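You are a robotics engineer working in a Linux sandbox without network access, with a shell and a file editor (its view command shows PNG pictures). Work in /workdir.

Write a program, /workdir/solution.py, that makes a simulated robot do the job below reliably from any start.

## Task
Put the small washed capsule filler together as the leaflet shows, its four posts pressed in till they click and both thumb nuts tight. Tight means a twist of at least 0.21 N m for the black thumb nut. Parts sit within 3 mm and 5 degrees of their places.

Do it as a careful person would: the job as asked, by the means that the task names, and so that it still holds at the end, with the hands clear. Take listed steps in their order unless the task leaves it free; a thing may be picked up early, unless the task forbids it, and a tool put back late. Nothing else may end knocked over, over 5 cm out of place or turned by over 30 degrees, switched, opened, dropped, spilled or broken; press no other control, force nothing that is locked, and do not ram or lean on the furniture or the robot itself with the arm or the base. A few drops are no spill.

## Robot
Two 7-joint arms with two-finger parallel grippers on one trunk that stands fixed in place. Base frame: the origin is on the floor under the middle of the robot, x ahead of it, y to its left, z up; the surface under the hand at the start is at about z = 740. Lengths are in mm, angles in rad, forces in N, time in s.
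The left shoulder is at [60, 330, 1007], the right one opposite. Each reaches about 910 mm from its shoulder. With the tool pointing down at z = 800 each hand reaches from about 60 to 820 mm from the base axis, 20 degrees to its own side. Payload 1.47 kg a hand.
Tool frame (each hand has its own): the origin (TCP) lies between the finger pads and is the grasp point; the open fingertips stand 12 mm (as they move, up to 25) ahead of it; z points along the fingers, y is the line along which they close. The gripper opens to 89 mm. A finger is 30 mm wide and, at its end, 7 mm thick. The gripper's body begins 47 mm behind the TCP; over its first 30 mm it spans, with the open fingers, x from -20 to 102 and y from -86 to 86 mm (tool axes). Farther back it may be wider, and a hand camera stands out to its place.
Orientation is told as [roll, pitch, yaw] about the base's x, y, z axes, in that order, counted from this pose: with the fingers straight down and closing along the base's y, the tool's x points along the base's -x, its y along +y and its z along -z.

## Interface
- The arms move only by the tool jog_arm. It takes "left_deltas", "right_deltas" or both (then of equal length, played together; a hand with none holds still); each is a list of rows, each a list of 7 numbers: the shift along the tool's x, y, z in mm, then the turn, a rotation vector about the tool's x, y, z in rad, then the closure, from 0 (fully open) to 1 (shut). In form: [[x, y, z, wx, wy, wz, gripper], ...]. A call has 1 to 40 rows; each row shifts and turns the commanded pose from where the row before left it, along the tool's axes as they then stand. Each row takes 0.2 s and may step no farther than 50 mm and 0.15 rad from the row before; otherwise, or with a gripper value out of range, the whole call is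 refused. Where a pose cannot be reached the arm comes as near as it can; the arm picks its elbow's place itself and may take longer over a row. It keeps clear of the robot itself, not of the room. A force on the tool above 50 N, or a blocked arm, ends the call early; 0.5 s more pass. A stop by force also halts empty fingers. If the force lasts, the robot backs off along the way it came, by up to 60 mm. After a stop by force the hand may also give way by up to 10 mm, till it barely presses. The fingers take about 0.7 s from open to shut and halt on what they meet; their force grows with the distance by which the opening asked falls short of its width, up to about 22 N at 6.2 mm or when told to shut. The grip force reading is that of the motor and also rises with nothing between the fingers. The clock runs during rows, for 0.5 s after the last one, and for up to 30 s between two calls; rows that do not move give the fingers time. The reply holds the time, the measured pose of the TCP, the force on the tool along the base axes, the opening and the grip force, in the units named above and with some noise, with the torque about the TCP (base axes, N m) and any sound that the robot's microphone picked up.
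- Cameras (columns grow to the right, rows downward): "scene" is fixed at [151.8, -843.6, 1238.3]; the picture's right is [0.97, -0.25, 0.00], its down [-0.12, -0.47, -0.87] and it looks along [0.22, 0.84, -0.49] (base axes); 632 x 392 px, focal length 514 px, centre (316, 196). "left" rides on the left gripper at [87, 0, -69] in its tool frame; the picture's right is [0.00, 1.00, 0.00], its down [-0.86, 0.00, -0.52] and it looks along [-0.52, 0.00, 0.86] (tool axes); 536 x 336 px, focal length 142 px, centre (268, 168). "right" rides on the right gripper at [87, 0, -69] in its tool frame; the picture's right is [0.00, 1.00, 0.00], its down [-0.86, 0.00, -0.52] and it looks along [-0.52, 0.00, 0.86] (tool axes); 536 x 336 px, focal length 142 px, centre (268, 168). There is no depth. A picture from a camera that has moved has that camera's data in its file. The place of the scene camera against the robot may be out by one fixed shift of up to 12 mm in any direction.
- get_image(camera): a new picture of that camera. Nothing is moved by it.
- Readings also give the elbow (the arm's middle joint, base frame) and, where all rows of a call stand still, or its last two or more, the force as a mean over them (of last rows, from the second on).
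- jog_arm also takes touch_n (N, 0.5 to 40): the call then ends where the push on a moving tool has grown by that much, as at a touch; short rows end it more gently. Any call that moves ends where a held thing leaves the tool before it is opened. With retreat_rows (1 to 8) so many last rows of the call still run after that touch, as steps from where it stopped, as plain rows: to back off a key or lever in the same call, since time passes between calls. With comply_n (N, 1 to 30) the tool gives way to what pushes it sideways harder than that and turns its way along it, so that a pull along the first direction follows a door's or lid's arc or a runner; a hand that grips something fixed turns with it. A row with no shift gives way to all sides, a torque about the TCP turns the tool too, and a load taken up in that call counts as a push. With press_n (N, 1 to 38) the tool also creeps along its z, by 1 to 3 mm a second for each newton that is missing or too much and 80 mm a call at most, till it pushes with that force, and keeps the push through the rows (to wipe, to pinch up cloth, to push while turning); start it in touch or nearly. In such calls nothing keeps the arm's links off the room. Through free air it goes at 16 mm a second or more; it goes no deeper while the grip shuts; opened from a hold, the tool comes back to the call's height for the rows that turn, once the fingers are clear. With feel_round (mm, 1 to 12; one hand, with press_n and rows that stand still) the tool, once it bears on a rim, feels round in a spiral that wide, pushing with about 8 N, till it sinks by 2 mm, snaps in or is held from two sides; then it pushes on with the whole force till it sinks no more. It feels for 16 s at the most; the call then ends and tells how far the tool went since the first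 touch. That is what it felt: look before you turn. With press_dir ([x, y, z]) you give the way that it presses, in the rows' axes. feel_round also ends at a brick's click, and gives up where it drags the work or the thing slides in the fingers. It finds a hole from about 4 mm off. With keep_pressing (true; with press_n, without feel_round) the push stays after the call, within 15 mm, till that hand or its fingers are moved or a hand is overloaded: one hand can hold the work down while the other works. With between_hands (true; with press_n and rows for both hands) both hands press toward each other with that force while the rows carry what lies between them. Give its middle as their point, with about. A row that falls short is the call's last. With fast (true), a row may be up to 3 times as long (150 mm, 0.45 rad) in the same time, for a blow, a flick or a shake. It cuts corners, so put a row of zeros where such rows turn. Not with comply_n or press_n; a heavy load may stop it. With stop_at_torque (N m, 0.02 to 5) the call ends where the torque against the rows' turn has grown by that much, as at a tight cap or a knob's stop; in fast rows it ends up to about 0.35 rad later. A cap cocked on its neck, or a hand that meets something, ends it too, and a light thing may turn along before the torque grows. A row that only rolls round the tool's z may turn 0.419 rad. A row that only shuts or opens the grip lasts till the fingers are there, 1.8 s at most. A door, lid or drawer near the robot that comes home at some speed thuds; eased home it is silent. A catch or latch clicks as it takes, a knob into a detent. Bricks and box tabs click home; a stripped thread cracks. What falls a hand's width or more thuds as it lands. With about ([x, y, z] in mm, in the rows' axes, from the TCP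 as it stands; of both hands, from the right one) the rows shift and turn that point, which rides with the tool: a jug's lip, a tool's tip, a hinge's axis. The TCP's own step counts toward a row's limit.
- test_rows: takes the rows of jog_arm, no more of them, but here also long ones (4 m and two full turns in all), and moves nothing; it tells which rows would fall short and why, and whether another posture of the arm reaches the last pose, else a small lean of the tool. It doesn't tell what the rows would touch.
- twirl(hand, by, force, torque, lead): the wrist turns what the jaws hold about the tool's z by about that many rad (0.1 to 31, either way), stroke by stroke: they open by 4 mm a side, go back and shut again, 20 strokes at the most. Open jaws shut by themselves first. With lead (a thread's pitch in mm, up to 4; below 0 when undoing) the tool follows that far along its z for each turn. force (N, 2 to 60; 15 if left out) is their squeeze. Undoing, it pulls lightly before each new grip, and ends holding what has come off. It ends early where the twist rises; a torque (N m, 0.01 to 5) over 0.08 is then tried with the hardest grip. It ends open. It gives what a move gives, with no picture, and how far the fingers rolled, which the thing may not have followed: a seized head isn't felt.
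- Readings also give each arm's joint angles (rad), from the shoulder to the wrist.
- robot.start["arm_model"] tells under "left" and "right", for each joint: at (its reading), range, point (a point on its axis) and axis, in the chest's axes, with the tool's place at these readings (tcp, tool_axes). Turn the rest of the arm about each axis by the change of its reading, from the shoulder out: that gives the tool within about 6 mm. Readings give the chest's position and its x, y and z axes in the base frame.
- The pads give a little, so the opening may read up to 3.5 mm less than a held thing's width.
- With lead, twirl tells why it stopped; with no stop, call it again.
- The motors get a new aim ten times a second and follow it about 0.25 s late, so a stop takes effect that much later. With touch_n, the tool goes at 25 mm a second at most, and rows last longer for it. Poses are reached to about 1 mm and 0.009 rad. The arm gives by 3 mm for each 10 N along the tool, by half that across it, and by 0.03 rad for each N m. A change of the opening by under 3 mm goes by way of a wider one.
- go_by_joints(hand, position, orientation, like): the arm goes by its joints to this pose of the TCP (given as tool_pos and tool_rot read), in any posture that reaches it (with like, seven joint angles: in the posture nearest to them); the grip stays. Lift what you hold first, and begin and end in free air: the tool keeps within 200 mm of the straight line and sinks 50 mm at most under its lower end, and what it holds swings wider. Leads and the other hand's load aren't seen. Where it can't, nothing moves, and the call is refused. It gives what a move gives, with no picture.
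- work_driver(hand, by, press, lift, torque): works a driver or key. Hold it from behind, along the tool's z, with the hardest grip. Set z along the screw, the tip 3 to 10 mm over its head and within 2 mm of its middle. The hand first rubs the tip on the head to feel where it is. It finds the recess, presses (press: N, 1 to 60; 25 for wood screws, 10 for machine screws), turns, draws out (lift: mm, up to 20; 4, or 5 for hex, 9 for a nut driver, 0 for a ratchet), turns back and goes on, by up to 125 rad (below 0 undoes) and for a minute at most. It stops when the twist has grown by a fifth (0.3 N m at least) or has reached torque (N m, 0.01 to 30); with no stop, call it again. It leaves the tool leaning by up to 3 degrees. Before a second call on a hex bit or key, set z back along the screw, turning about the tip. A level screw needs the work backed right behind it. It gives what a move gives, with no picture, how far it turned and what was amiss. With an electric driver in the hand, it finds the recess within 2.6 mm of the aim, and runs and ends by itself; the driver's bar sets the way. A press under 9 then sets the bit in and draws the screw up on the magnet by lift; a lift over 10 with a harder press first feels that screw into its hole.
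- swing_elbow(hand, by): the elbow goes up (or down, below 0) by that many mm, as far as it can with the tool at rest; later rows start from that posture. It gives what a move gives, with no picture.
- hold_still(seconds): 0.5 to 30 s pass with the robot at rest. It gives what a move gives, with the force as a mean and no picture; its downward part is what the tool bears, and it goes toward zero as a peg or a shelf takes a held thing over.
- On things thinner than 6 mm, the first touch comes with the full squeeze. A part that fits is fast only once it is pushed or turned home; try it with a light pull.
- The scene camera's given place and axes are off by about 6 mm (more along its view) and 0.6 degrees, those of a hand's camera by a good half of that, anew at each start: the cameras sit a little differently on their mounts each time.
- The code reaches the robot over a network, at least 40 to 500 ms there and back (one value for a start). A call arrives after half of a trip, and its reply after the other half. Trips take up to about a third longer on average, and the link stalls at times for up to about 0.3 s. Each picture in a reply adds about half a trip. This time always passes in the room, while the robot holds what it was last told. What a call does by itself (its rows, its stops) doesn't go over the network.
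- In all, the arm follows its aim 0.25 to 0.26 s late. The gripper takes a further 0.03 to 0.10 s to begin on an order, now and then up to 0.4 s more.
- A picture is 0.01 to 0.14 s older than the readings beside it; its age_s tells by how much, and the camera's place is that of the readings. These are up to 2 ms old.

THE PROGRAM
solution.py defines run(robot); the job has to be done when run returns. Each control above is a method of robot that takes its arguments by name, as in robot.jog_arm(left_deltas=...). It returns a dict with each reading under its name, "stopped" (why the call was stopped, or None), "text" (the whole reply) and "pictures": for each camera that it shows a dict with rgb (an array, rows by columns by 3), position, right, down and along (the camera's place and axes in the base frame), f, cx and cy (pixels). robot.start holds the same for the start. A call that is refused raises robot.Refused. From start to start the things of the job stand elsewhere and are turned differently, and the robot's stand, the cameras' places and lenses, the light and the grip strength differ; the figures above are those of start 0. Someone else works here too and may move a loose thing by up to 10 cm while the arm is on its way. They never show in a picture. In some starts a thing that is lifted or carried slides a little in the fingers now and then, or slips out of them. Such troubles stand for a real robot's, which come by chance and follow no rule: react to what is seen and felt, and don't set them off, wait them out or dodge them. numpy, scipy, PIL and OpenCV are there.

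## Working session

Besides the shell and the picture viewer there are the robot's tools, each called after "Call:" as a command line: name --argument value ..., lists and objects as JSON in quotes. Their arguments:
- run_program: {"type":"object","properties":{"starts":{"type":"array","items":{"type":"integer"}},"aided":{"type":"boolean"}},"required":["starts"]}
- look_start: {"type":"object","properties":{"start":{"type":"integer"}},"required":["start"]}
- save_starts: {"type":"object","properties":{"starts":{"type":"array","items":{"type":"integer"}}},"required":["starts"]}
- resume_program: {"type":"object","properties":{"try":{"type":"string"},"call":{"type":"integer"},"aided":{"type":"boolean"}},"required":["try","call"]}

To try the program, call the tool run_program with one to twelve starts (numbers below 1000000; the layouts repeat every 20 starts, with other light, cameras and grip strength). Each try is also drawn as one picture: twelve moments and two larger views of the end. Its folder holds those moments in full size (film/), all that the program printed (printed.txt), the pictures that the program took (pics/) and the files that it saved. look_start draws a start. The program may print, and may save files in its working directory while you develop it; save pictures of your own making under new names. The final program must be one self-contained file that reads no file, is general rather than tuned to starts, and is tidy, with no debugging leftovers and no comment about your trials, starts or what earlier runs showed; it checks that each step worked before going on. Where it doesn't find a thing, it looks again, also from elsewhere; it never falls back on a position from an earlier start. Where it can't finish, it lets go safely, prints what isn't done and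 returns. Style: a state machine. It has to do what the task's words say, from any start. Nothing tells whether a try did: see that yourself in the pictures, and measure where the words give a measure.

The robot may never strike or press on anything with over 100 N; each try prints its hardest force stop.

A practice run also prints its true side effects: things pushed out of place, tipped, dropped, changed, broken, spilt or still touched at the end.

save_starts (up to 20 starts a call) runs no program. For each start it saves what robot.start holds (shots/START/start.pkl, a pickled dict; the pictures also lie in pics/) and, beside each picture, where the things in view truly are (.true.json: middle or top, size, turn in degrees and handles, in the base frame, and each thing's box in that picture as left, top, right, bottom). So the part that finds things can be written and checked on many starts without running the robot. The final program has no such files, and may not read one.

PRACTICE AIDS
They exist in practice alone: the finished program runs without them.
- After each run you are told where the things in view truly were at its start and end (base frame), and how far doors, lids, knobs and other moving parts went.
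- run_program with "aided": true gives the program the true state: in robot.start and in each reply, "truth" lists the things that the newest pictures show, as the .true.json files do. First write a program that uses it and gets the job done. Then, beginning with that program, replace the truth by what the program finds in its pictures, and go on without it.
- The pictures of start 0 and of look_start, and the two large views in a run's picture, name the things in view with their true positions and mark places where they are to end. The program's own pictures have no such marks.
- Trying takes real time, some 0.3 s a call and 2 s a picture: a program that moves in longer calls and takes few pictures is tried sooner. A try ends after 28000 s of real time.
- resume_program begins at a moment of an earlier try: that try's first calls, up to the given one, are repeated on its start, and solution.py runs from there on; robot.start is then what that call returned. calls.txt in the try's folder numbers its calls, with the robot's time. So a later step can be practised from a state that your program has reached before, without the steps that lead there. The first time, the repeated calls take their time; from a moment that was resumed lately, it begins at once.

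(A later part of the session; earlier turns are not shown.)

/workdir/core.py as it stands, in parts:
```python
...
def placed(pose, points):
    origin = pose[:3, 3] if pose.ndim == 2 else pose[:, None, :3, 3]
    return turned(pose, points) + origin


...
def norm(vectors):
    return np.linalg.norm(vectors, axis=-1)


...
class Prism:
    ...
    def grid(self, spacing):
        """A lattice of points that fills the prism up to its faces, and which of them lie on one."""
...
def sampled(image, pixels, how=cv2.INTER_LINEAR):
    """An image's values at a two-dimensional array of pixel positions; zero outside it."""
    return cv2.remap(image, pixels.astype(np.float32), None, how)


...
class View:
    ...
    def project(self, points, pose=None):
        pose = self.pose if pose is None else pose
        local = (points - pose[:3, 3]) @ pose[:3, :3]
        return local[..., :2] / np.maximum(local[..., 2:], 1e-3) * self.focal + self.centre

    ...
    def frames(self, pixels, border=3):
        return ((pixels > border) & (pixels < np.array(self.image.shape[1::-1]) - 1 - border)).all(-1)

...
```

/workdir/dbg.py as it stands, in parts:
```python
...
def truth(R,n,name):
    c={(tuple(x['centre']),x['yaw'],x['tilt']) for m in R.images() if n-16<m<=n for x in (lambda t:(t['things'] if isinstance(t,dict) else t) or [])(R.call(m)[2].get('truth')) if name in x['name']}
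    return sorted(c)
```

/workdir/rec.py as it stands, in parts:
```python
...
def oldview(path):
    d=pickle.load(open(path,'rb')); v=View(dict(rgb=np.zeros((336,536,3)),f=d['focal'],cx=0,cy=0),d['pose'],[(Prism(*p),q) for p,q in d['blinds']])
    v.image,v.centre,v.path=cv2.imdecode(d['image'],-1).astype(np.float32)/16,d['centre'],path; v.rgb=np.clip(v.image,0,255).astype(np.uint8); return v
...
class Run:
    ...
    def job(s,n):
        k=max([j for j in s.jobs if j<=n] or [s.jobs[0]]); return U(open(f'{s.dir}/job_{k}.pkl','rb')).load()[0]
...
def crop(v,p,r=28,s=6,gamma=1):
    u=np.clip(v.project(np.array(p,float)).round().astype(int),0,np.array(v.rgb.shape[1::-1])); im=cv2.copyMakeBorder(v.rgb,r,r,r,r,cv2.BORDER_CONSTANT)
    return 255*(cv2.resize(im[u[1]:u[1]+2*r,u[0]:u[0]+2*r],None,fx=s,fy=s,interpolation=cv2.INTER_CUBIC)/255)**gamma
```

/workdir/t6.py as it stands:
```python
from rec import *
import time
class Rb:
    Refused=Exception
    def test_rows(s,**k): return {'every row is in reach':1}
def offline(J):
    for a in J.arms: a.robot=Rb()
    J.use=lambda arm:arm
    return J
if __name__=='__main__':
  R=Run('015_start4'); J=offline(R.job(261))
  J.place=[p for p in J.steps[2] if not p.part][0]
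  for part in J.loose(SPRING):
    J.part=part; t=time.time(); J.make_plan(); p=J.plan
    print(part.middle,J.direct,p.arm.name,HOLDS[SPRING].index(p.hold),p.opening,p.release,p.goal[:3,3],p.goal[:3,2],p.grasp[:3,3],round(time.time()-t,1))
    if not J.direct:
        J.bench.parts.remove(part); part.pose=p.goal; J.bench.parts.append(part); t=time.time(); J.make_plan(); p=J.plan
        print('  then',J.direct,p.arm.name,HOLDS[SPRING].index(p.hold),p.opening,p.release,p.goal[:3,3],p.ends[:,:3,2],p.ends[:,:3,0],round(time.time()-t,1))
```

```bash
cd /workdir && W=150 ./S 030_start2004 247 366 'load shift\|plan '| head -14; W=150 ./S 030_start2015 660 770 'load shift'| head -16;  W=150 ./S 030_start2016 263 345 'load shift\|plan '| head; cat > a_.py <<'EOF'
from dbg import *
import os
ims=[]
for K,n,p in ((2004,263,(445,144,762)),(2015,682,(408,-323,747))):
    R=Run(f'030_start{K}'); 
    for n0 in (n,n+17):
        vs=[oldview(f'{R.dir}/view_{m}.pkl') for m in range(n0-15,n0+1) if os.path.exists(f'{R.dir}/view_{m}.pkl')]
        print(K,n0,truth(R,n0,'spring'))
        ims+=[crop(v,p,40,3) for v in vs[:1]+vs[-2:]]
grid(ims,'v/a.png',6,1)
EOF
OMP_NUM_THREADS=1 python a_.py
```

```text
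247 seen True ejector plate m1.1 [544.5 110.5 777.4] yaw-0.2 tilt0.3 err[-0.4 0.5 -0.5] tt 0 off [0.3 -0.0 -0.7]
247 >> ejector plate in place
262 cand spring m1.1 [445.6 144.4 761.0] yaw-1.6 tilt0.1 err[-0.4 0.4 -0.9] tt 0
262 confirm True spring m1.1 [445.6 144.5 761.0] yaw-4.3 tilt0.1 err[-0.3 0.5 -0.9] tt 0
269 >> pick: the fingers did not get hold of the spring
286 confirm False spring m1.1 [445.6 144.5 761.0] yaw-4.3 tilt0.1 
286 >> the spring is no longer where it was
311 >> search: the right arm does not get to its pose
337 truth ((312.0, 201.0, 747.0), 93.0, 90) ((435.0, -20.0, 762.0), -88.0, 0) ((435.0, 92.0, 762.0), 128.0, 0) ((508.0, -47.0, 762.0), 48.0, 0)
337 cand spring m0.9 [435.1 91.9 760.9] yaw9.1 tilt0.0 err[0.1 -0.0 -1.0] tt 0
344 cand spring m1.1 [435.2 92.1 760.5] yaw11.2 tilt0.1 err[0.2 0.1 -1.4] tt 0
344 confirm True spring m1.1 [435.2 92.1 760.4] yaw8.9 tilt0.1 err[0.2 0.1 -1.5] tt 0
361 cand spring m1.0 [435.1 91.9 761.0] yaw2.9 tilt0.1 err[0.1 -0.0 -0.9] tt 0
361 confirm True spring m1.0 [435.1 91.9 761.1] yaw0.5 tilt0.1 err[0.1 -0.0 -0.8] tt 0
666 seen True spring m1.1 [426.0 78.8 786.2] yaw-0.1 tilt0.1 err[0.0 -0.1 1.2] tt 0 off [-0.8 -0.3 1.5]
666 >> spring in place
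667 plan left direct hold 22 open 29 23
682 cand spring m0.7 [408.3 -322.3 747.6] yaw92.4 tilt90.0 
682 confirm True spring m0.7 [408.3 -322.4 747.7] yaw92.4 tilt90.0 
683 plan left direct hold 22 open 29 23
688 >> pick: the fingers did not get hold of the spring
692 plan right direct hold 22 open 23 23
706 cand spring m0.0 [413.5 -332.8 747.6] yaw89.9 tilt90.0 
706 confirm False spring m0.7 [408.3 -322.4 747.7] yaw92.4 tilt90.0 
706 >> the spring is no longer where it was
721 truth ((287.0, -347.0, 750.0), -101.0, 0) ((426.0, 79.0, 785.0), 16.0, 0) ((431.0, -426.0, 748.0), 56.0, 90) ((463.0, 79.0, 785.0), -11.0, 0)
721 cand spring m0.9 [430.2 -426.7 747.5] yaw145.9 tilt90.0 err[-0.7 -0.7 -0.4] tt 90
727 cand spring m1.0 [430.6 -426.5 747.4] yaw148.9 tilt90.0 err[-0.3 -0.5 -0.5] tt 90
727 confirm True spring m1.0 [430.6 -426.5 747.3] yaw149.2 tilt90.0 err[-0.3 -0.5 -0.6] tt 90
728 plan right direct hold 0 open 29.0 20.0
263 seen True spring m0.6 [464.8 -111.4 792.0] yaw0.6 tilt0.6 err[2.8 -2.4 7.0] tt 0 off [2. -2.1 7.3]
263 >> spring in place
278 cand spring m0.0 [379.5 85.6 759.7] yaw-12.3 tilt90.0 
278 confirm False spring m0.9 [355.7 71.4 764.3] yaw-17.5 tilt0.0 
278 >> the spring is no longer where it was
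298 truth ((226.0, -167.0, 762.0), -23.0, 0) ((364.0, 7.0, 762.0), -2.0, 0) ((462.0, -109.0, 785.0), -175.0, 0) ((489.0, -326.0, 762.0), 28.0, 0)
298 cand spring m0.9 [364.6 6.9 762.8] yaw-2.4 tilt0.1 err[0.6 -0.1 0.8] tt 0
305 cand spring m1.1 [364.4 7.1 761.5] yaw-11.9 tilt0.0 err[0.4 0.1 -0.4] tt 0
305 confirm True spring m1.1 [364.5 7.0 761.7] yaw-18.1 tilt0.2 err[0.5 0.0 -0.2] tt 0
320 cand spring m1.1 [364.1 7.3 761.9] yaw-7.4 tilt0.2 err[0.1 0.3 -0.0] tt 0
2004 263 [((312.0, 201.0, 747.0), 93.0, 90), ((435.0, -20.0, 762.0), -88.0, 0), ((446.0, 144.0, 762.0), 118.0, 0), ((508.0, -47.0, 762.0), 48.0, 0)]
2004 280 [((312.0, 201.0, 747.0), 93.0, 90), ((435.0, -20.0, 762.0), -88.0, 0), ((435.0, 92.0, 762.0), 128.0, 0), ((508.0, -47.0, 762.0), 48.0, 0)]
2015 682 [((287.0, -347.0, 750.0), -101.0, 0), ((408.0, -323.0, 747.0), 3.0, 90), ((426.0, 79.0, 785.0), 16.0, 0), ((431.0, -426.0, 748.0), 56.0, 90), ((463.0, 79.0, 785.0), -11.0, 0)]
2015 699 [((287.0, -347.0, 750.0), -101.0, 0), ((426.0, 79.0, 785.0), 16.0, 0), ((431.0, -426.0, 748.0), 56.0, 90), ((463.0, 79.0, 785.0), -11.0, 0)]
```

View /workdir/v/a.png

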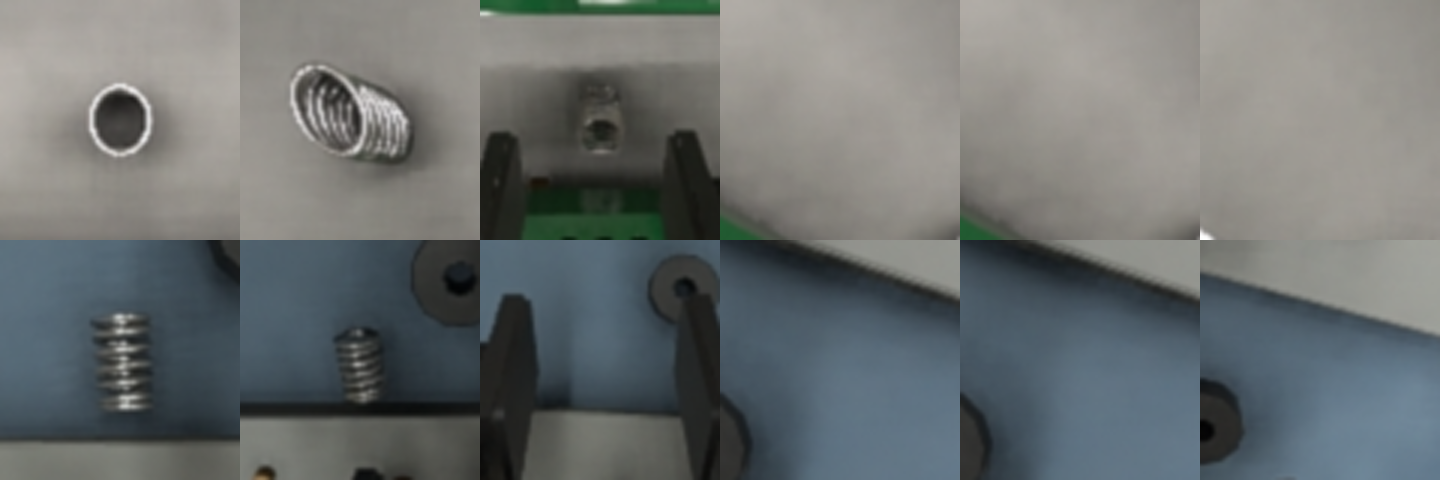

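```bash
cd /workdir && cat > a_.py <<'EOF'
from dbg import *
import os
R=Run('030_start2012'); J=offline(R.job(900)); B=J.bench
vs=[oldview(f'{R.dir}/view_{m}.pkl') for m in range(660,1100) if os.path.exists(f'{R.dir}/view_{m}.pkl')]
ims=[]
for cy in (-55,55):
  for z in (24,):
    c=placed(B.board.pose,(-100,cy,z)); v=min(vs,key=lambda v:norm((v.eye-c)[:2])+1000*(not v.frames(v.project(c),60)))
    xs,ys=np.meshgrid(np.arange(-160,-20,.25),np.arange(cy-60,cy+60,.25))
    P=placed(B.board.pose,np.stack([xs,ys,0*xs+z],-1).reshape(-1,3)).reshape(xs.shape+(3,))
    im=sampled(v.rgb,v.project(P)).copy(); print(v.eye-c)
    r=im.astype(int); m=((r[...,0]-r[...,2])>45).astype(np.uint8); n,lab,st,_=cv2.connectedComponentsWithStats(m)
    for s in st[1:]:
        if s[4]>500: print('x',-160+s[0]/4,-160+(s[0]+s[2])/4,'y',cy-60+s[1]/4,cy-60+(s[1]+s[3])/4)
    ims.append(im)
grid(ims,'v/a.png',2,1)
EOF
OMP_NUM_THREADS=1 python a_.py
```

```text
[-13.63   1.08 118.8 ]
x -124.75 -74.75 y -62.75 -54.25
[-12.95  -1.53  98.67]
x -160.0 -153.75 y -5.0 87.0
x -123.5 -74.25 y 52.75 60.75
```

```bash
cd /workdir && W=160 ./S 030_start2009 1040 1302 'cand' | head -30; ./L 030_start2009 1195 1222 'cand\|RECOVER\|>>\|CHOOSE\|APPR' | sed 's/ M [-0-9.]*//; s/ wind.*//' | cut -c1-200 | head -30
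```

```text
1046 DROP scraper card [523.1 -37.8 863.2]
1047 >> carry: the scraper card left the fingers
1049 plan left direct hold 2 open 84 78
1054 confirm True scraper card m0.0 [524.9 -39.7 778.7] yaw0.1 tilt0.0 err[20.9 2.2 8.7] tt 80
1055 plan left direct hold 2 open 84 78
1063 >> pick: the fingers did not get hold of the scraper card
1066 plan left direct hold 0 open 84 78
1082 confirm False scraper card m0.0 [524.9 -39.7 778.7] yaw0.1 tilt0.0 err[20.9 2.2 8.7] tt 80
1082 >> the scraper card is no longer where it was
1096 truth ((504.0, -42.0, 770.0), -94.0, 80)
1097 plan right direct hold 0 open 84 78
1111 confirm True scraper card m0.2 [492.4 -56.4 774.6] yaw-2.9 tilt9.3 err[-11.5 -14.4 4.6] tt 80
1112 plan right direct hold 3 open 84 78
1119 >> pick: the fingers did not get hold of the scraper card
1122 plan right direct hold 3 open 84 78
1136 confirm True scraper card m0.6 [508.3 -41.8 769.6] yaw176.9 tilt85.8 err[2.3 -0.8 -0.3] tt 80
1136 plan NONE
1136 >> approach: the scraper card cannot be taken as it lies
1136 plan NONE
1149 confirm True scraper card m0.6 [507.8 -41.5 769.8] yaw176.6 tilt85.9 err[1.8 -0.5 -0.1] tt 80
1149 plan NONE
1149 >> approach: the scraper card cannot be taken as it lies
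1149 plan NONE
1161 confirm True scraper card m0.5 [507.1 -41.8 769.7] yaw176.7 tilt81.3 err[1.1 -0.8 -0.2] tt 80
1162 plan right VIA hold 9 open 84 78
1168 SET_DOWN scraper card 
1182 plan left direct hold 4 open 84 78
1196 confirm True scraper card m0.3 [319.0 -12.2 755.5] yaw45.4 tilt86.2 err[0.0 0.8 -6.4] tt 95
1197 plan left direct hold 7 open 84 78
1228 seen False scraper card m0.1 [396.8 -39.5 801.0] yaw-3.7 tilt0.9 off [0.0 0.3 4.6]
[1195 2253s] jog l 9 [307.6 -29.8 809.2] [0.01 -0.72 0.79] F [-0.2 0.9 0.3] w 83.9 
[1196 2253s] base [444.09 -43.06 752.] -4.0 moved 0.6 m1.08
[1196 2253s] confirm True scraper card m0.33 [319.09 -12.2 755.52] yaw45.4 tilt86.2 err[0.09 0.8 -6.48] tt 95
[1197 2253s] plan left direct hold 7 open 84 78
[1197 2253s] PICK scraper card 
[1198 2288s] jog l 36 [296.4 -35.2 790.5] [0. 0.72 -2.34] F [-0.6 0.3 -1.2] w 83.9 
[1199 2290s] jog l 6 {'touch_n': 4} [303.1 -27. 778.2] [-0. 0.72 -2.35] F [-0.4 0.1 0.5] w 83.9 
[1200 2291s] jog l 1 [303.8 -27.6 778.2] [-0. 0.72 -2.35] F [0.1 0.3 0.2] w 83.9 
[1201 2292s] jog l 2 [303.8 -27.8 778.2] [-0. 0.72 -2.35] F [-0.2 -0.1 0.6] w 70.4 
[1202 2294s] jog l 4 [304.3 -28.5 805.9] [-0. 0.72 -2.35] F [-0.2 0.3 0.9] w 70.4 
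[1202 2294s] CARRY scraper card 
[1204 2297s] jog l 12 [361. -65.9 885.1] [0. -0. -2.88] F [0.2 -0.7 -0.1] w 70.4 
[1205 2297s] base [443.61 -42.8 752.] -3.8 moved 0.6 m1.27
[1205 2297s] SEAT scraper card 
[1206 2308s] jog l 37 [374.5 -37.8 856.1] [0. -0.78 -0.07] F [0.1 0.5 0.1] w 70.4 
[1207 2310s] jog l 6 {'touch_n': 3} [376.3 -38.5 835.] [0. -0.78 -0.06] F [-0.5 0.4 0.] w 70.4 
[1208 2311s] jog l 1 [374.9 -37.7 832.5] [0. -0.78 -0.07] F [-0.4 -0.3 -1.2] w 70.4 
[1209 2312s] jog l 1 [376.2 -38.5 833.6] [0. -0.78 -0.07] F [0.2 -0.1 0.8] w 70.4 
[1210 2313s] jog l 1 [375.9 -38.5 833.7] [0. -0.78 -0.07] F [0.8 -0.2 -0.6] w 70.4 
[1211 2314s] jog l 8 {'touch_n': 3} [376. -38.4 828.9] [0. -0.78 -0.07] F [-0.9 -0.7 -0.8] w 70.4 {'stopped': 'row 5 (left hand): TOUCH
[1212 2316s] jog l 5 {'press_n': 5} [375.8 -38.7 828.8] [0. -0.79 -0.07] F [1.4 0.5 4.6] w 70.4 
[1213 2317s] jog l 1 [375.5 -38.8 829.] [-0.01 -0.79 -0.07] F [-0.5 0.1 1.1] w 70.4 
[1214 2318s] jog l 1 [375.2 -38.7 830.6] [-0.01 -0.79 -0.06] F [0.1 0.2 -0.4] w 70.4 
[1215 2323s] jog l 3 {'press_n': 5, 'feel_round': 4} [372.8 -40.4 818.3] [0.02 -0.79 -0.08] F [-0.2 0. 1.3] w 70.4 {'stopped': 'row 3 (left hand): it sank and bears again, or is held from two s
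[1216 2325s] jog l 2 [372.9 -40.4 818.3] [0.02 -0.79 -0.08] F [0. -0.4 0.2] w 78.1 
[1217 2326s] jog l 5 [372.4 -40.2 859.1] [0.02 -0.79 -0.08] F [-0.4 0. 0.] w 78.1 
[1218 2327s] jog l 1 [372.1 -40.3 868.5] [0.02 -0.79 -0.08] F [-0.4 0.1 -0.3] w 78.1 
[1218 2327s] CHECK scraper card 
[1221 2331s] jog l 13 [460. 21.8 865.] [0. 0. 0.79] F [0.5 0. -0.6] w 78.1 
[1222 2331s] base [443.71 -42.91 752.] -3.75 moved 0.2 m0.69
```

```bash
cd /workdir && wc -l src/*.py && ls
```

```text
   122 src/a_head.py
   152 src/b_solids.py
   161 src/c_parts.py
   304 src/d_vision.py
    69 src/e_search.py
   272 src/f_bench.py
   229 src/g_arm.py
   226 src/h_plan.py
   626 src/i_job.py
  2161 total
L
S
__pycache__
a_.py
b_.py
build.sh
core.py
dbg.py
dev.json
dev_tail.py
dims.py
drops.py
e1.py
ed.py
fit0.py
leaflets.pkl
lib0.py
lib1.py
mount0.pkl
mounts.pkl
o1.txt
o2.txt
off.py
pics
rec.py
resume.txt
runs
shots
sn.py
solution.py
src
start0
t1.py
t10.py
t11.py
t2.py
t3.py
t4.py
t5.py
t6.py
t7.py
t8.py
t9.py
v
v1.py
viz.py
xp.py
```

```bash
cd /workdir && cat src/a_head.py src/b_solids.py src/c_parts.py
```

```text
"""Assembles the small capsule filler in the order of its leaflet.

Lengths are in mm, angles in rad, forces in N.  A pose is a 4x4 matrix.
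"""
import copy
import enum
import functools
import itertools
from dataclasses import dataclass, field, replace

import cv2
import numpy as np
from scipy import ndimage
from scipy.optimize import least_squares
from scipy.spatial.transform import Rotation

PI = np.pi
UP = np.array([0.0, 0.0, 1.0])
HANDS = ("left", "right")


# ---------------------------------------------------------------- geometry

def frame(at=(0, 0, 0), turn=(0, 0, 0)):
    """The pose with this origin and this rotation vector (or arrays of them)."""
    at, turn = np.broadcast_arrays(np.asarray(at, float), np.asarray(turn, float))
    pose = np.zeros(at.shape[:-1] + (4, 4))
    pose[..., :3, :3] = Rotation.from_rotvec(turn.copy()).as_matrix()
    pose[..., :3, 3] = at
    pose[..., 3, 3] = 1
    return pose


def shift(x, y, z):
    return frame((x, y, z))


def about_x(angle):
    return frame(turn=(angle, 0, 0))


def about_y(angle):
    return frame(turn=(0, angle, 0))


def about_z(angle):
    return frame(turn=np.multiply.outer(angle, UP))


def inv(pose):
    return np.linalg.inv(pose)


def turned(pose, vectors):
    return np.asarray(vectors, float) @ np.swapaxes(pose[..., :3, :3], -1, -2)


def placed(pose, points):
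    origin = pose[:3, 3] if pose.ndim == 2 else pose[:, None, :3, 3]
    return turned(pose, points) + origin


def moved_to(pose, at):
    pose = pose.copy()
    pose[:3, 3] = at
    return pose


def raised(pose, by):
    return shift(0, 0, by) @ pose


def turn_of(pose):
    return Rotation.from_matrix(pose[..., :3, :3]).as_rotvec()


def norm(vectors):
    return np.linalg.norm(vectors, axis=-1)


def unit(vectors):
    return vectors / np.maximum(norm(vectors), 1e-9)[..., None]


def dot(a, b):
    return np.einsum("...i,...i->...", a, b)


def distance(a, b):
    return norm(a[:3, 3] - b[:3, 3])


def wrap(angle):
    return (angle + PI) % (2 * PI) - PI


def tilt(pose):
    """The angle between a pose's z and the vertical."""
    return np.arccos(np.clip(pose[2, 2], -1, 1))


def heading(pose):
    """The turn about the vertical that is left when a pose is stood upright."""
    return np.arctan2(pose[1, 0] - pose[0, 1], pose[0, 0] + pose[1, 1])


def level_at(pose, z):
    return frame((*pose[:2, 3], z), (0, 0, heading(pose)))


def upright(pose):
    return level_at(pose, pose[2, 3])


DOWN = about_y(PI)


def pointing_down(at, yaw):
    """The tool's pose with the fingers straight down."""
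    return frame(at, (0, 0, yaw)) @ DOWN


# ---------------------------------------------------------------- solids

@dataclass(frozen=True)
class Prism:
    """An upright prism with rounded corners, in the frame of its part.  A round one may flare out toward its foot."""
    x: float
    y: float
    half_x: float
    half_y: float
    low: float
    high: float
    radius: float = 0.0
    flare: float = 0.0

    @property
    def is_round(self):
        return self.radius == self.half_x == self.half_y

    def outline(self, z, spacing):
        """Points of the outline at this height, and its direction at each."""
        if self.is_round:
            count = int(max(8, 2 * PI * self.radius / min(spacing, 4)))
            angle = np.arange(count) * 2 * PI / count
            out = np.stack([np.cos(angle), np.sin(angle), 0 * angle], 1)
            return self.radius * out + (self.x, self.y, z), np.cross(UP, out)
        points, ways = [], []
        for side in (-1, 1):
            for step in spaced(self.half_y - self.radius, spacing):
                points.append((side * self.half_x, step, 0))
                ways.append((0, 1, 0))
            for step in spaced(self.half_x - self.radius, spacing):
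                points.append((step, side * self.half_y, 0))
                ways.append((1, 0, 0))
        return np.array(points, float) + (self.x, self.y, z), np.array(ways, float)

    def flanks(self, eye, spacing):
        """Points of the upright lines along which an eye's rays graze a cylinder, or of a sharp prism's corners."""
        if self.is_round:
            toward = np.array([eye[0] - self.x, eye[1] - self.y, 0])
            lean, toward = min(self.radius / max(norm(toward), 1e-9), 1), unit(toward)
            feet = [self.radius * (lean * toward + side * np.sqrt(1 - lean ** 2) * np.cross(UP, toward))
                    for side in (-1, 1)]
        elif self.radius == 0:
            feet = [np.array([a * self.half_x, b * self.half_y, 0]) for a in (-1, 1) for b in (-1, 1)]
        else:
            feet = []
        half = (self.high - self.low) / 2
        heights = self.low + half + spaced(half, max(spacing, half / 4))
        ways = [UP - unit(foot) * self.flare / (self.high - self.low) for foot in feet]
        points = [foot + (self.x, self.y, self.high) + (z - self.high) * way
                  for foot, way in zip(feet, ways) for z in heights]
        return np.reshape(points, (-1, 3)), np.repeat(np.reshape(ways, (-1, 3)), len(heights), 0)

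    def grid(self, spacing):
        """A lattice of points that fills the prism up to its faces, and which of them lie on one."""
        half = np.array([self.half_x, self.half_y, (self.high - self.low) / 2])
        axes = [np.linspace(-h, h, int(np.ceil(2 * h / spacing)) + 1) for h in half]
        points = np.stack(np.meshgrid(*axes), -1).reshape(-1, 3)
        outside = np.isclose(np.abs(points), half).any(1)
        if self.is_round:
            points[:, :2] *= np.minimum(1, self.radius / np.maximum(norm(points[:, :2]), 1e-9))[:, None]
        return points + (self.x, self.y, (self.low + self.high) / 2), outside


def spaced(half, spacing):
    count = int(max(1, round(2 * half / spacing)))
    return (np.arange(count) + 0.5) * 2 * half / count - half


def cylinder(x, y, radius, low, high):
    return Prism(x, y, radius, radius, low, high, radius)


def skin(prisms, spacing):
    return np.vstack([points[outside] for points, outside in (prism.grid(spacing) for prism in prisms)])


class Solids:
    """Prisms at their places in the room."""

    def __init__(self, items):
        self.items = list(items)
        prisms = [prism for prism, _ in self.items]
        middles = [pose @ shift(p.x, p.y, (p.low + p.high) / 2) for p, pose in self.items]
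        self.into = inv(np.array(middles).reshape(-1, 4, 4))
        self.half = np.array([(p.half_x, p.half_y, (p.high - p.low) / 2) for p in prisms]).reshape(-1, 1, 3)
        self.radius = np.array([p.radius for p in prisms]).reshape(-1, 1)
        self.round = np.array([p.is_round for p in prisms], bool).reshape(-1, 1)

    def gaps(self, points, steep=1.0):
        """Distances from each prism to each point, below zero inside; those along its axis count steep-fold."""
        beyond = np.abs(placed(self.into, points)) - self.half
        flat = beyond[..., :2] + self.radius[..., None]
        aside = norm(np.maximum(flat, 0)) + np.minimum(flat.max(-1), 0) - self.radius
        above = beyond[..., 2] * steep
        return np.hypot(np.maximum(aside, 0), np.maximum(above, 0)) + np.minimum(np.maximum(aside, above), 0)

    def near(self, point, reach):
        return Solids(itertools.compress(self.items, self.gaps([point])[:, 0] < reach))

    def first_hits(self, origins, ends, shrink=0.0):
        """At which share of its length each line first meets a prism; infinite where it meets none."""
        start = placed(self.into, np.atleast_2d(origins))
        way = placed(self.into, ends) - start + 1e-9
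        half = self.half - shrink
        one, other = (-half - start) / way, (half - start) / way
        enter, leave = np.minimum(one, other).max(-1), np.maximum(one, other).min(-1)
        a, b = dot(way[..., :2], way[..., :2]), dot(start[..., :2], way[..., :2])
        square = b * b - a * (dot(start[..., :2], start[..., :2]) - half[..., 0] ** 2)
        root = np.sqrt(np.maximum(square, 0))
        enter = np.where(self.round, np.maximum(enter, (-b - root) / a), enter)
        leave = np.where(self.round, np.minimum(leave, (-b + root) / a), leave)
        return np.where((enter < leave) & (enter > 0), enter, np.inf).min(0, initial=np.inf)

    def hide(self, eye, points):
        return self.first_hits(eye, points, shrink=0.3) < 1

    def heights(self, points):
        """The height of the uppermost surface at each point's x and y."""
        sky = np.asarray(points, float) * (1, 1, 0) + (0, 0, 2000)
        return 2000 - 2000 * np.minimum(self.first_hits(sky, sky * (1, 1, 0)), 1)


# ---------------------------------------------------------------- the gripper

OPEN = 89.0


def tip_depth(width):
    """How far the fingertips stand ahead of the TCP at this opening."""
    return np.sqrt(55 ** 2 - (35.5 - (OPEN - width) / 2) ** 2) - 30


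def finger_prisms(width):
    tip = tip_depth(width)
    steps = [(0, 7, 0, 10), (0, 13, 10, 40), (0, 25, 36, 52), (6, 38, 48, 64), (18, 52, 59, 90)]
    return [Prism(0, side * (width + inner + outer) / 2, 15, (outer - inner) / 2, tip - far, tip - close)
            for inner, outer, close, far in steps for side in (-1, 1)]


PALM = [Prism(0, 0, 30, 54, -70, -47), Prism(0, 0, 37, 54, -130, -70), Prism(-44, 0, 14, 18, -122, -80)]
CAMERA_BOX = [Prism(93.5, 0, 18.5, 14, -105, -65), Prism(60, 0, 25, 8, -130, -92)]
WRIST = [cylinder(0, 0, 62, -260, -130)]
BODY_SKIN = np.vstack([skin(PALM + CAMERA_BOX, 9), skin(WRIST, 25)])


@functools.lru_cache(maxsize=64)
def gripper_skin(width):
    fingers = finger_prisms(width)
    return np.vstack([skin(fingers[:4], 4), skin(fingers[4:], 8), BODY_SKIN])


# ---------------------------------------------------------------- the parts

FLIP = about_x(PI)
ON_ITS_SIDE = about_y(PI / 2)


@dataclass(eq=False)
class Shape:
    """A kind of thing.  Its frame lies in the middle of its underside, with y along its longer side.

    turns:   how many turns about its z leave it the same.
    rests:   the attitudes in which it can lie on a flat surface.
    sought:  the attitudes in which it is looked for, if not those.
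    spacing: the distance between the points that stand for its edges.
    faint:   the merit under which the pictures are taken not to show it.
    crisp:   how much the exact fit of its edges counts, beside the merit, in telling how it lies.
    vague:   by how much these must rise for it to be taken to lean.
    repeats: shifts after which it looks much the same.
    covers:  those of its prisms that are of another colour.
    """
    name: str
    colour: str
    prisms: list
    holes: list = field(default_factory=list)
    studs: list = field(default_factory=list)
    turns: int = 2
    reversible: bool = False
    rests: tuple = (np.eye(4),)
    sought: tuple = ()
    spacing: float = 7.0
    faint: float = 0.6
    crisp: float = 2.0
    vague: float = 0.08
    repeats: tuple = ()
    covers: list = field(default_factory=list)

    def __post_init__(self):
        blended = [stud.low for stud in self.studs if stud.flare]
        rims = [prism.outline(z, self.spacing) for prism in self.prisms + self.holes for z in (prism.low, prism.high)
                if z not in blended]
        rims += [prism.outline(prism.high, self.spacing) for prism in self.studs]
        self.rims, self.rim_ways = (np.vstack(column) for column in zip(*rims))
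        self.height = max(prism.high for prism in self.prisms + self.studs)
        self.middle = np.array([0, 0, self.height / 2])
        self.size = norm(self.rims - self.middle).max()
        self.skin = skin(self.prisms + self.studs, max(4, self.size / 15))
        self.skin = self.material_among(self.skin)
        cloud = np.random.default_rng(0).uniform(self.skin.min(0), self.skin.max(0), (2000, 3))
        self.bulk = self.material_among(cloud)[:60]
        cloud = np.random.default_rng(0).uniform(self.skin.min(0) - 7, self.skin.max(0) + 7, (2000, 3))
        away = Solids(self.at(np.eye(4))).gaps(cloud).min(0)
        self.halo = cloud[(away > 3.5) & (away < 7)][:150]

    def material_among(self, points):
        inside = Solids(self.at(np.eye(4))).gaps(points).min(0) < 0.01
        hollow = Solids((hole, np.eye(4)) for hole in self.holes).gaps(points).min(0, initial=1) < 0.01
        return points[inside & ~hollow]

    def at(self, pose):
        return [(prism, pose) for prism in self.prisms + self.studs]

    def contour(self, eye):
        """All edges that might show to an eye at this place in the shape's frame."""
        flanked = self.prisms + [prism for prism in self.studs if prism.flare]
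        lines = [(self.rims, self.rim_ways)] + [prism.flanks(eye, 0.6 * self.spacing) for prism in flanked]
        return tuple(np.vstack(column) for column in zip(*lines))

    def surround(self, eye):
        """Points that such an eye sees just beside the shape."""
        grown = Solids(self.at(np.eye(4))).first_hits(eye, self.halo, shrink=-2.5)
        return self.halo[np.isinf(grown)]

    def symmetries(self):
        turns = [about_z(2 * PI * k / self.turns) for k in range(self.turns)]
        flipped = [turn @ shift(0, 0, self.height) @ FLIP for turn in turns]
        return turns + flipped if self.reversible else turns


POST_SPOTS = [(x, y) for y in (-70, 70) for x in (18, -18)]
STUD_SPOTS = [(0, -112), (0, 112)]
CAPSULE_SPOTS = [(13 * i, 13 * (j - 3.5)) for i in (-1, 0, 1) for j in range(8)]
# A plate's holes repeat, so it looks much the same when shifted by their pitch.
HOLE_PITCHES = tuple(shift(13 * i, 13 * j, 0) for i, j in [(-1, 0), (1, 0), (0, -1), (0, 1), (0, -2), (0, 2)])
BASE_TOP = 17.7
STUD_TOP = 70.0
TENON = 11.5
THREAD_PITCH = 1.25


def bores(spots, radius, high):
    return [cylinder(x, y, radius, 0, high) for x, y in spots]


def plate(name, colour, half_length, thickness, holes, **more):
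    return Shape(name, colour, [Prism(0, 0, 29, half_length, 0, thickness, 6)],
                 holes + bores(POST_SPOTS, 5.3, thickness), repeats=HOLE_PITCHES, **more)


@functools.lru_cache(maxsize=None)
def stacked(layers):
    """The base as one shape with these plates, each given with the height of its underside."""
    def lifted(kind, some=((BASE, 0),) + layers):
        return [replace(prism, low=prism.low + z, high=prism.high + z) for shape, z in some
                for prism in getattr(shape, kind)]

    covers = lifted("prisms", [(shape, z) for shape, z in layers if shape.colour != BASE.colour])
    return Shape("filler", BASE.colour, lifted("prisms"), lifted("holes"), turns=1, repeats=HOLE_PITCHES, covers=covers)


BASE = Shape("base", "green",
             [Prism(-9, 0, 49, 130, 0, BASE_TOP, 6), Prism(-47, 0, 6, 40, BASE_TOP, 27.5)]
             + [cylinder(x, y, 3.75, BASE_TOP, STUD_TOP) for x, y in STUD_SPOTS],
             bores(POST_SPOTS, 4.1, BASE_TOP) + [Prism(-47, 0, 2.4, 36.1, BASE_TOP, 27.5)], turns=1)
POST = Shape("post", "steel", [cylinder(0, 0, 4, 0, TENON), cylinder(0, 0, 5, TENON, 79)],
             studs=[replace(cylinder(0, 0, 2.2, 79, 87), flare=2.8)], spacing=2.7, faint=0.35, vague=0.12,
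             turns=24, rests=(ON_ITS_SIDE, np.eye(4)),
             sought=tuple(about_y(PI / 2 + slope) for slope in (0, -0.28, 0.28, -0.6, 0.6)))
EJECTOR = plate("ejector plate", "black", 82, 5, [], studs=[cylinder(x, y, 2.5, 5, 17) for x, y in CAPSULE_SPOTS])
SPRING = Shape("spring", "coil", [cylinder(0, 0, 7.5, 0, 20)], bores([(0, 0)], 5.7, 20), reversible=True,
               turns=24, rests=(np.eye(4), ON_ITS_SIDE), faint=0.75, crisp=0, vague=0.2)
LONG_PLATE = plate("long plate", "green", 126, 12, bores(CAPSULE_SPOTS, 3.9, 12) + bores(STUD_SPOTS, 4.3, 12))
WASHER = Shape("washer", "steel", [cylinder(0, 0, 8, 0, 1.6)], bores([(0, 0)], 4.2, 1.6), turns=8,
               sought=(np.eye(4), ON_ITS_SIDE, about_y(0.7)), faint=0.5, vague=0.12)
NUT = Shape("thumb nut", "black", [cylinder(0, 0, 13.45, 5, 16), cylinder(0, 0, 7, 0, 5)], bores([(0, 0)], 4, 16),
            turns=24, rests=(np.eye(4), ON_ITS_SIDE, about_y(0.66), FLIP), faint=0.8)
MIDDLE_PLATE = plate("middle plate", "orange", 82, 8, bores(CAPSULE_SPOTS, 4.05, 8))
CAPPING_PLATE = plate("capping plate", "green", 82, 10, bores(CAPSULE_SPOTS, 4.05, 10))
GUARD_FRAME = plate("guard frame", "cream", 82, 12, [Prism(0, 0, 21.7, 55.6, 0, 12)])
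CARD = Shape("scraper card", "none", [Prism(0, 0, 1.2, 35, 0, 42), Prism(0, 0, 4, 35, 42, 53.5)], spacing=5,
             rests=(np.eye(4), about_y(PI / 2 - 0.067)), faint=0.25)
TAMPER = Shape("tamper", "blue", [Prism(0, 0, 20, 54, 8, 13, 3), Prism(0, 0, 6, 29, 13, 36, 2)],
               studs=[Prism(0, 0, 15.5, 48, 0, 8)], spacing=5,
               rests=(np.eye(4), about_y(1.06), ON_ITS_SIDE, about_y(2.12)))

PLATES = (EJECTOR, LONG_PLATE, MIDDLE_PLATE, CAPPING_PLATE, GUARD_FRAME)

BOARD_TOP = 12.0
BOARD = Shape("board", "none",
              [Prism(0, 0, 160, 315, 0, BOARD_TOP), Prism(-40, -225, 15, 76, BOARD_TOP, 34),
               Prism(140, 0, 10, 30, BOARD_TOP, 23)]
              + [Prism(x, y + side * 30, 28, 4, BOARD_TOP, 24) for side in (-1, 1)
                 for x, y in [(-115, -225), (-110, 225), (-8, 225), (95, 225)]],
              studs=[cylinder(12, y, 4.5, BOARD_TOP, 21) for y in (-165, -205, -245, -285)]
              + [cylinder(62, y, radius, BOARD_TOP, top) for y in (-165, -205) for radius, top in ((5, 20), (3.5, 24))]
              + [cylinder(62, y, 3, BOARD_TOP, 18) for y in (-243, -289)],
              turns=1, spacing=12)
LEAFLET = Shape("leaflet", "cream", [Prism(1, 0, 1, 210, 0, 297)], turns=1, spacing=20)
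TABLE = Prism(0, 0, 3000, 3000, -60, 0)
TABLE_EDGE = -203.0

# Where the board's racks keep the parts, and where the leaflet is propped up behind it: where to look first.
RACKED = [(BASE, shift(60, 0, 12)), (LONG_PLATE, shift(-100, 0, 24)), (MIDDLE_PLATE, shift(-110, 225, 24)),
          (CAPPING_PLATE, shift(-8, 225, 24)), (EJECTOR, shift(95, 225, 24)), (GUARD_FRAME, shift(-115, -225, 24)),
          (TAMPER, shift(125, -225, 12)), (CARD, shift(140, 0, 12))] \
    + [(POST, shift(-40, y, 12)) for y in (-165, -205, -245, -285)] \
    + [(WASHER, shift(62, y, 20)) for y in (-165, -205)]
KIT = Shape("kit", "green", [replace(shape.prisms[0], x=shape.prisms[0].x + pose[0, 3], y=pose[1, 3], low=pose[2, 3],
                                     high=pose[2, 3] + shape.prisms[0].high) for shape, pose in RACKED[:4]], turns=1)
PROPPED = shift(225, 10, 6) @ about_y(PI / 6)
```

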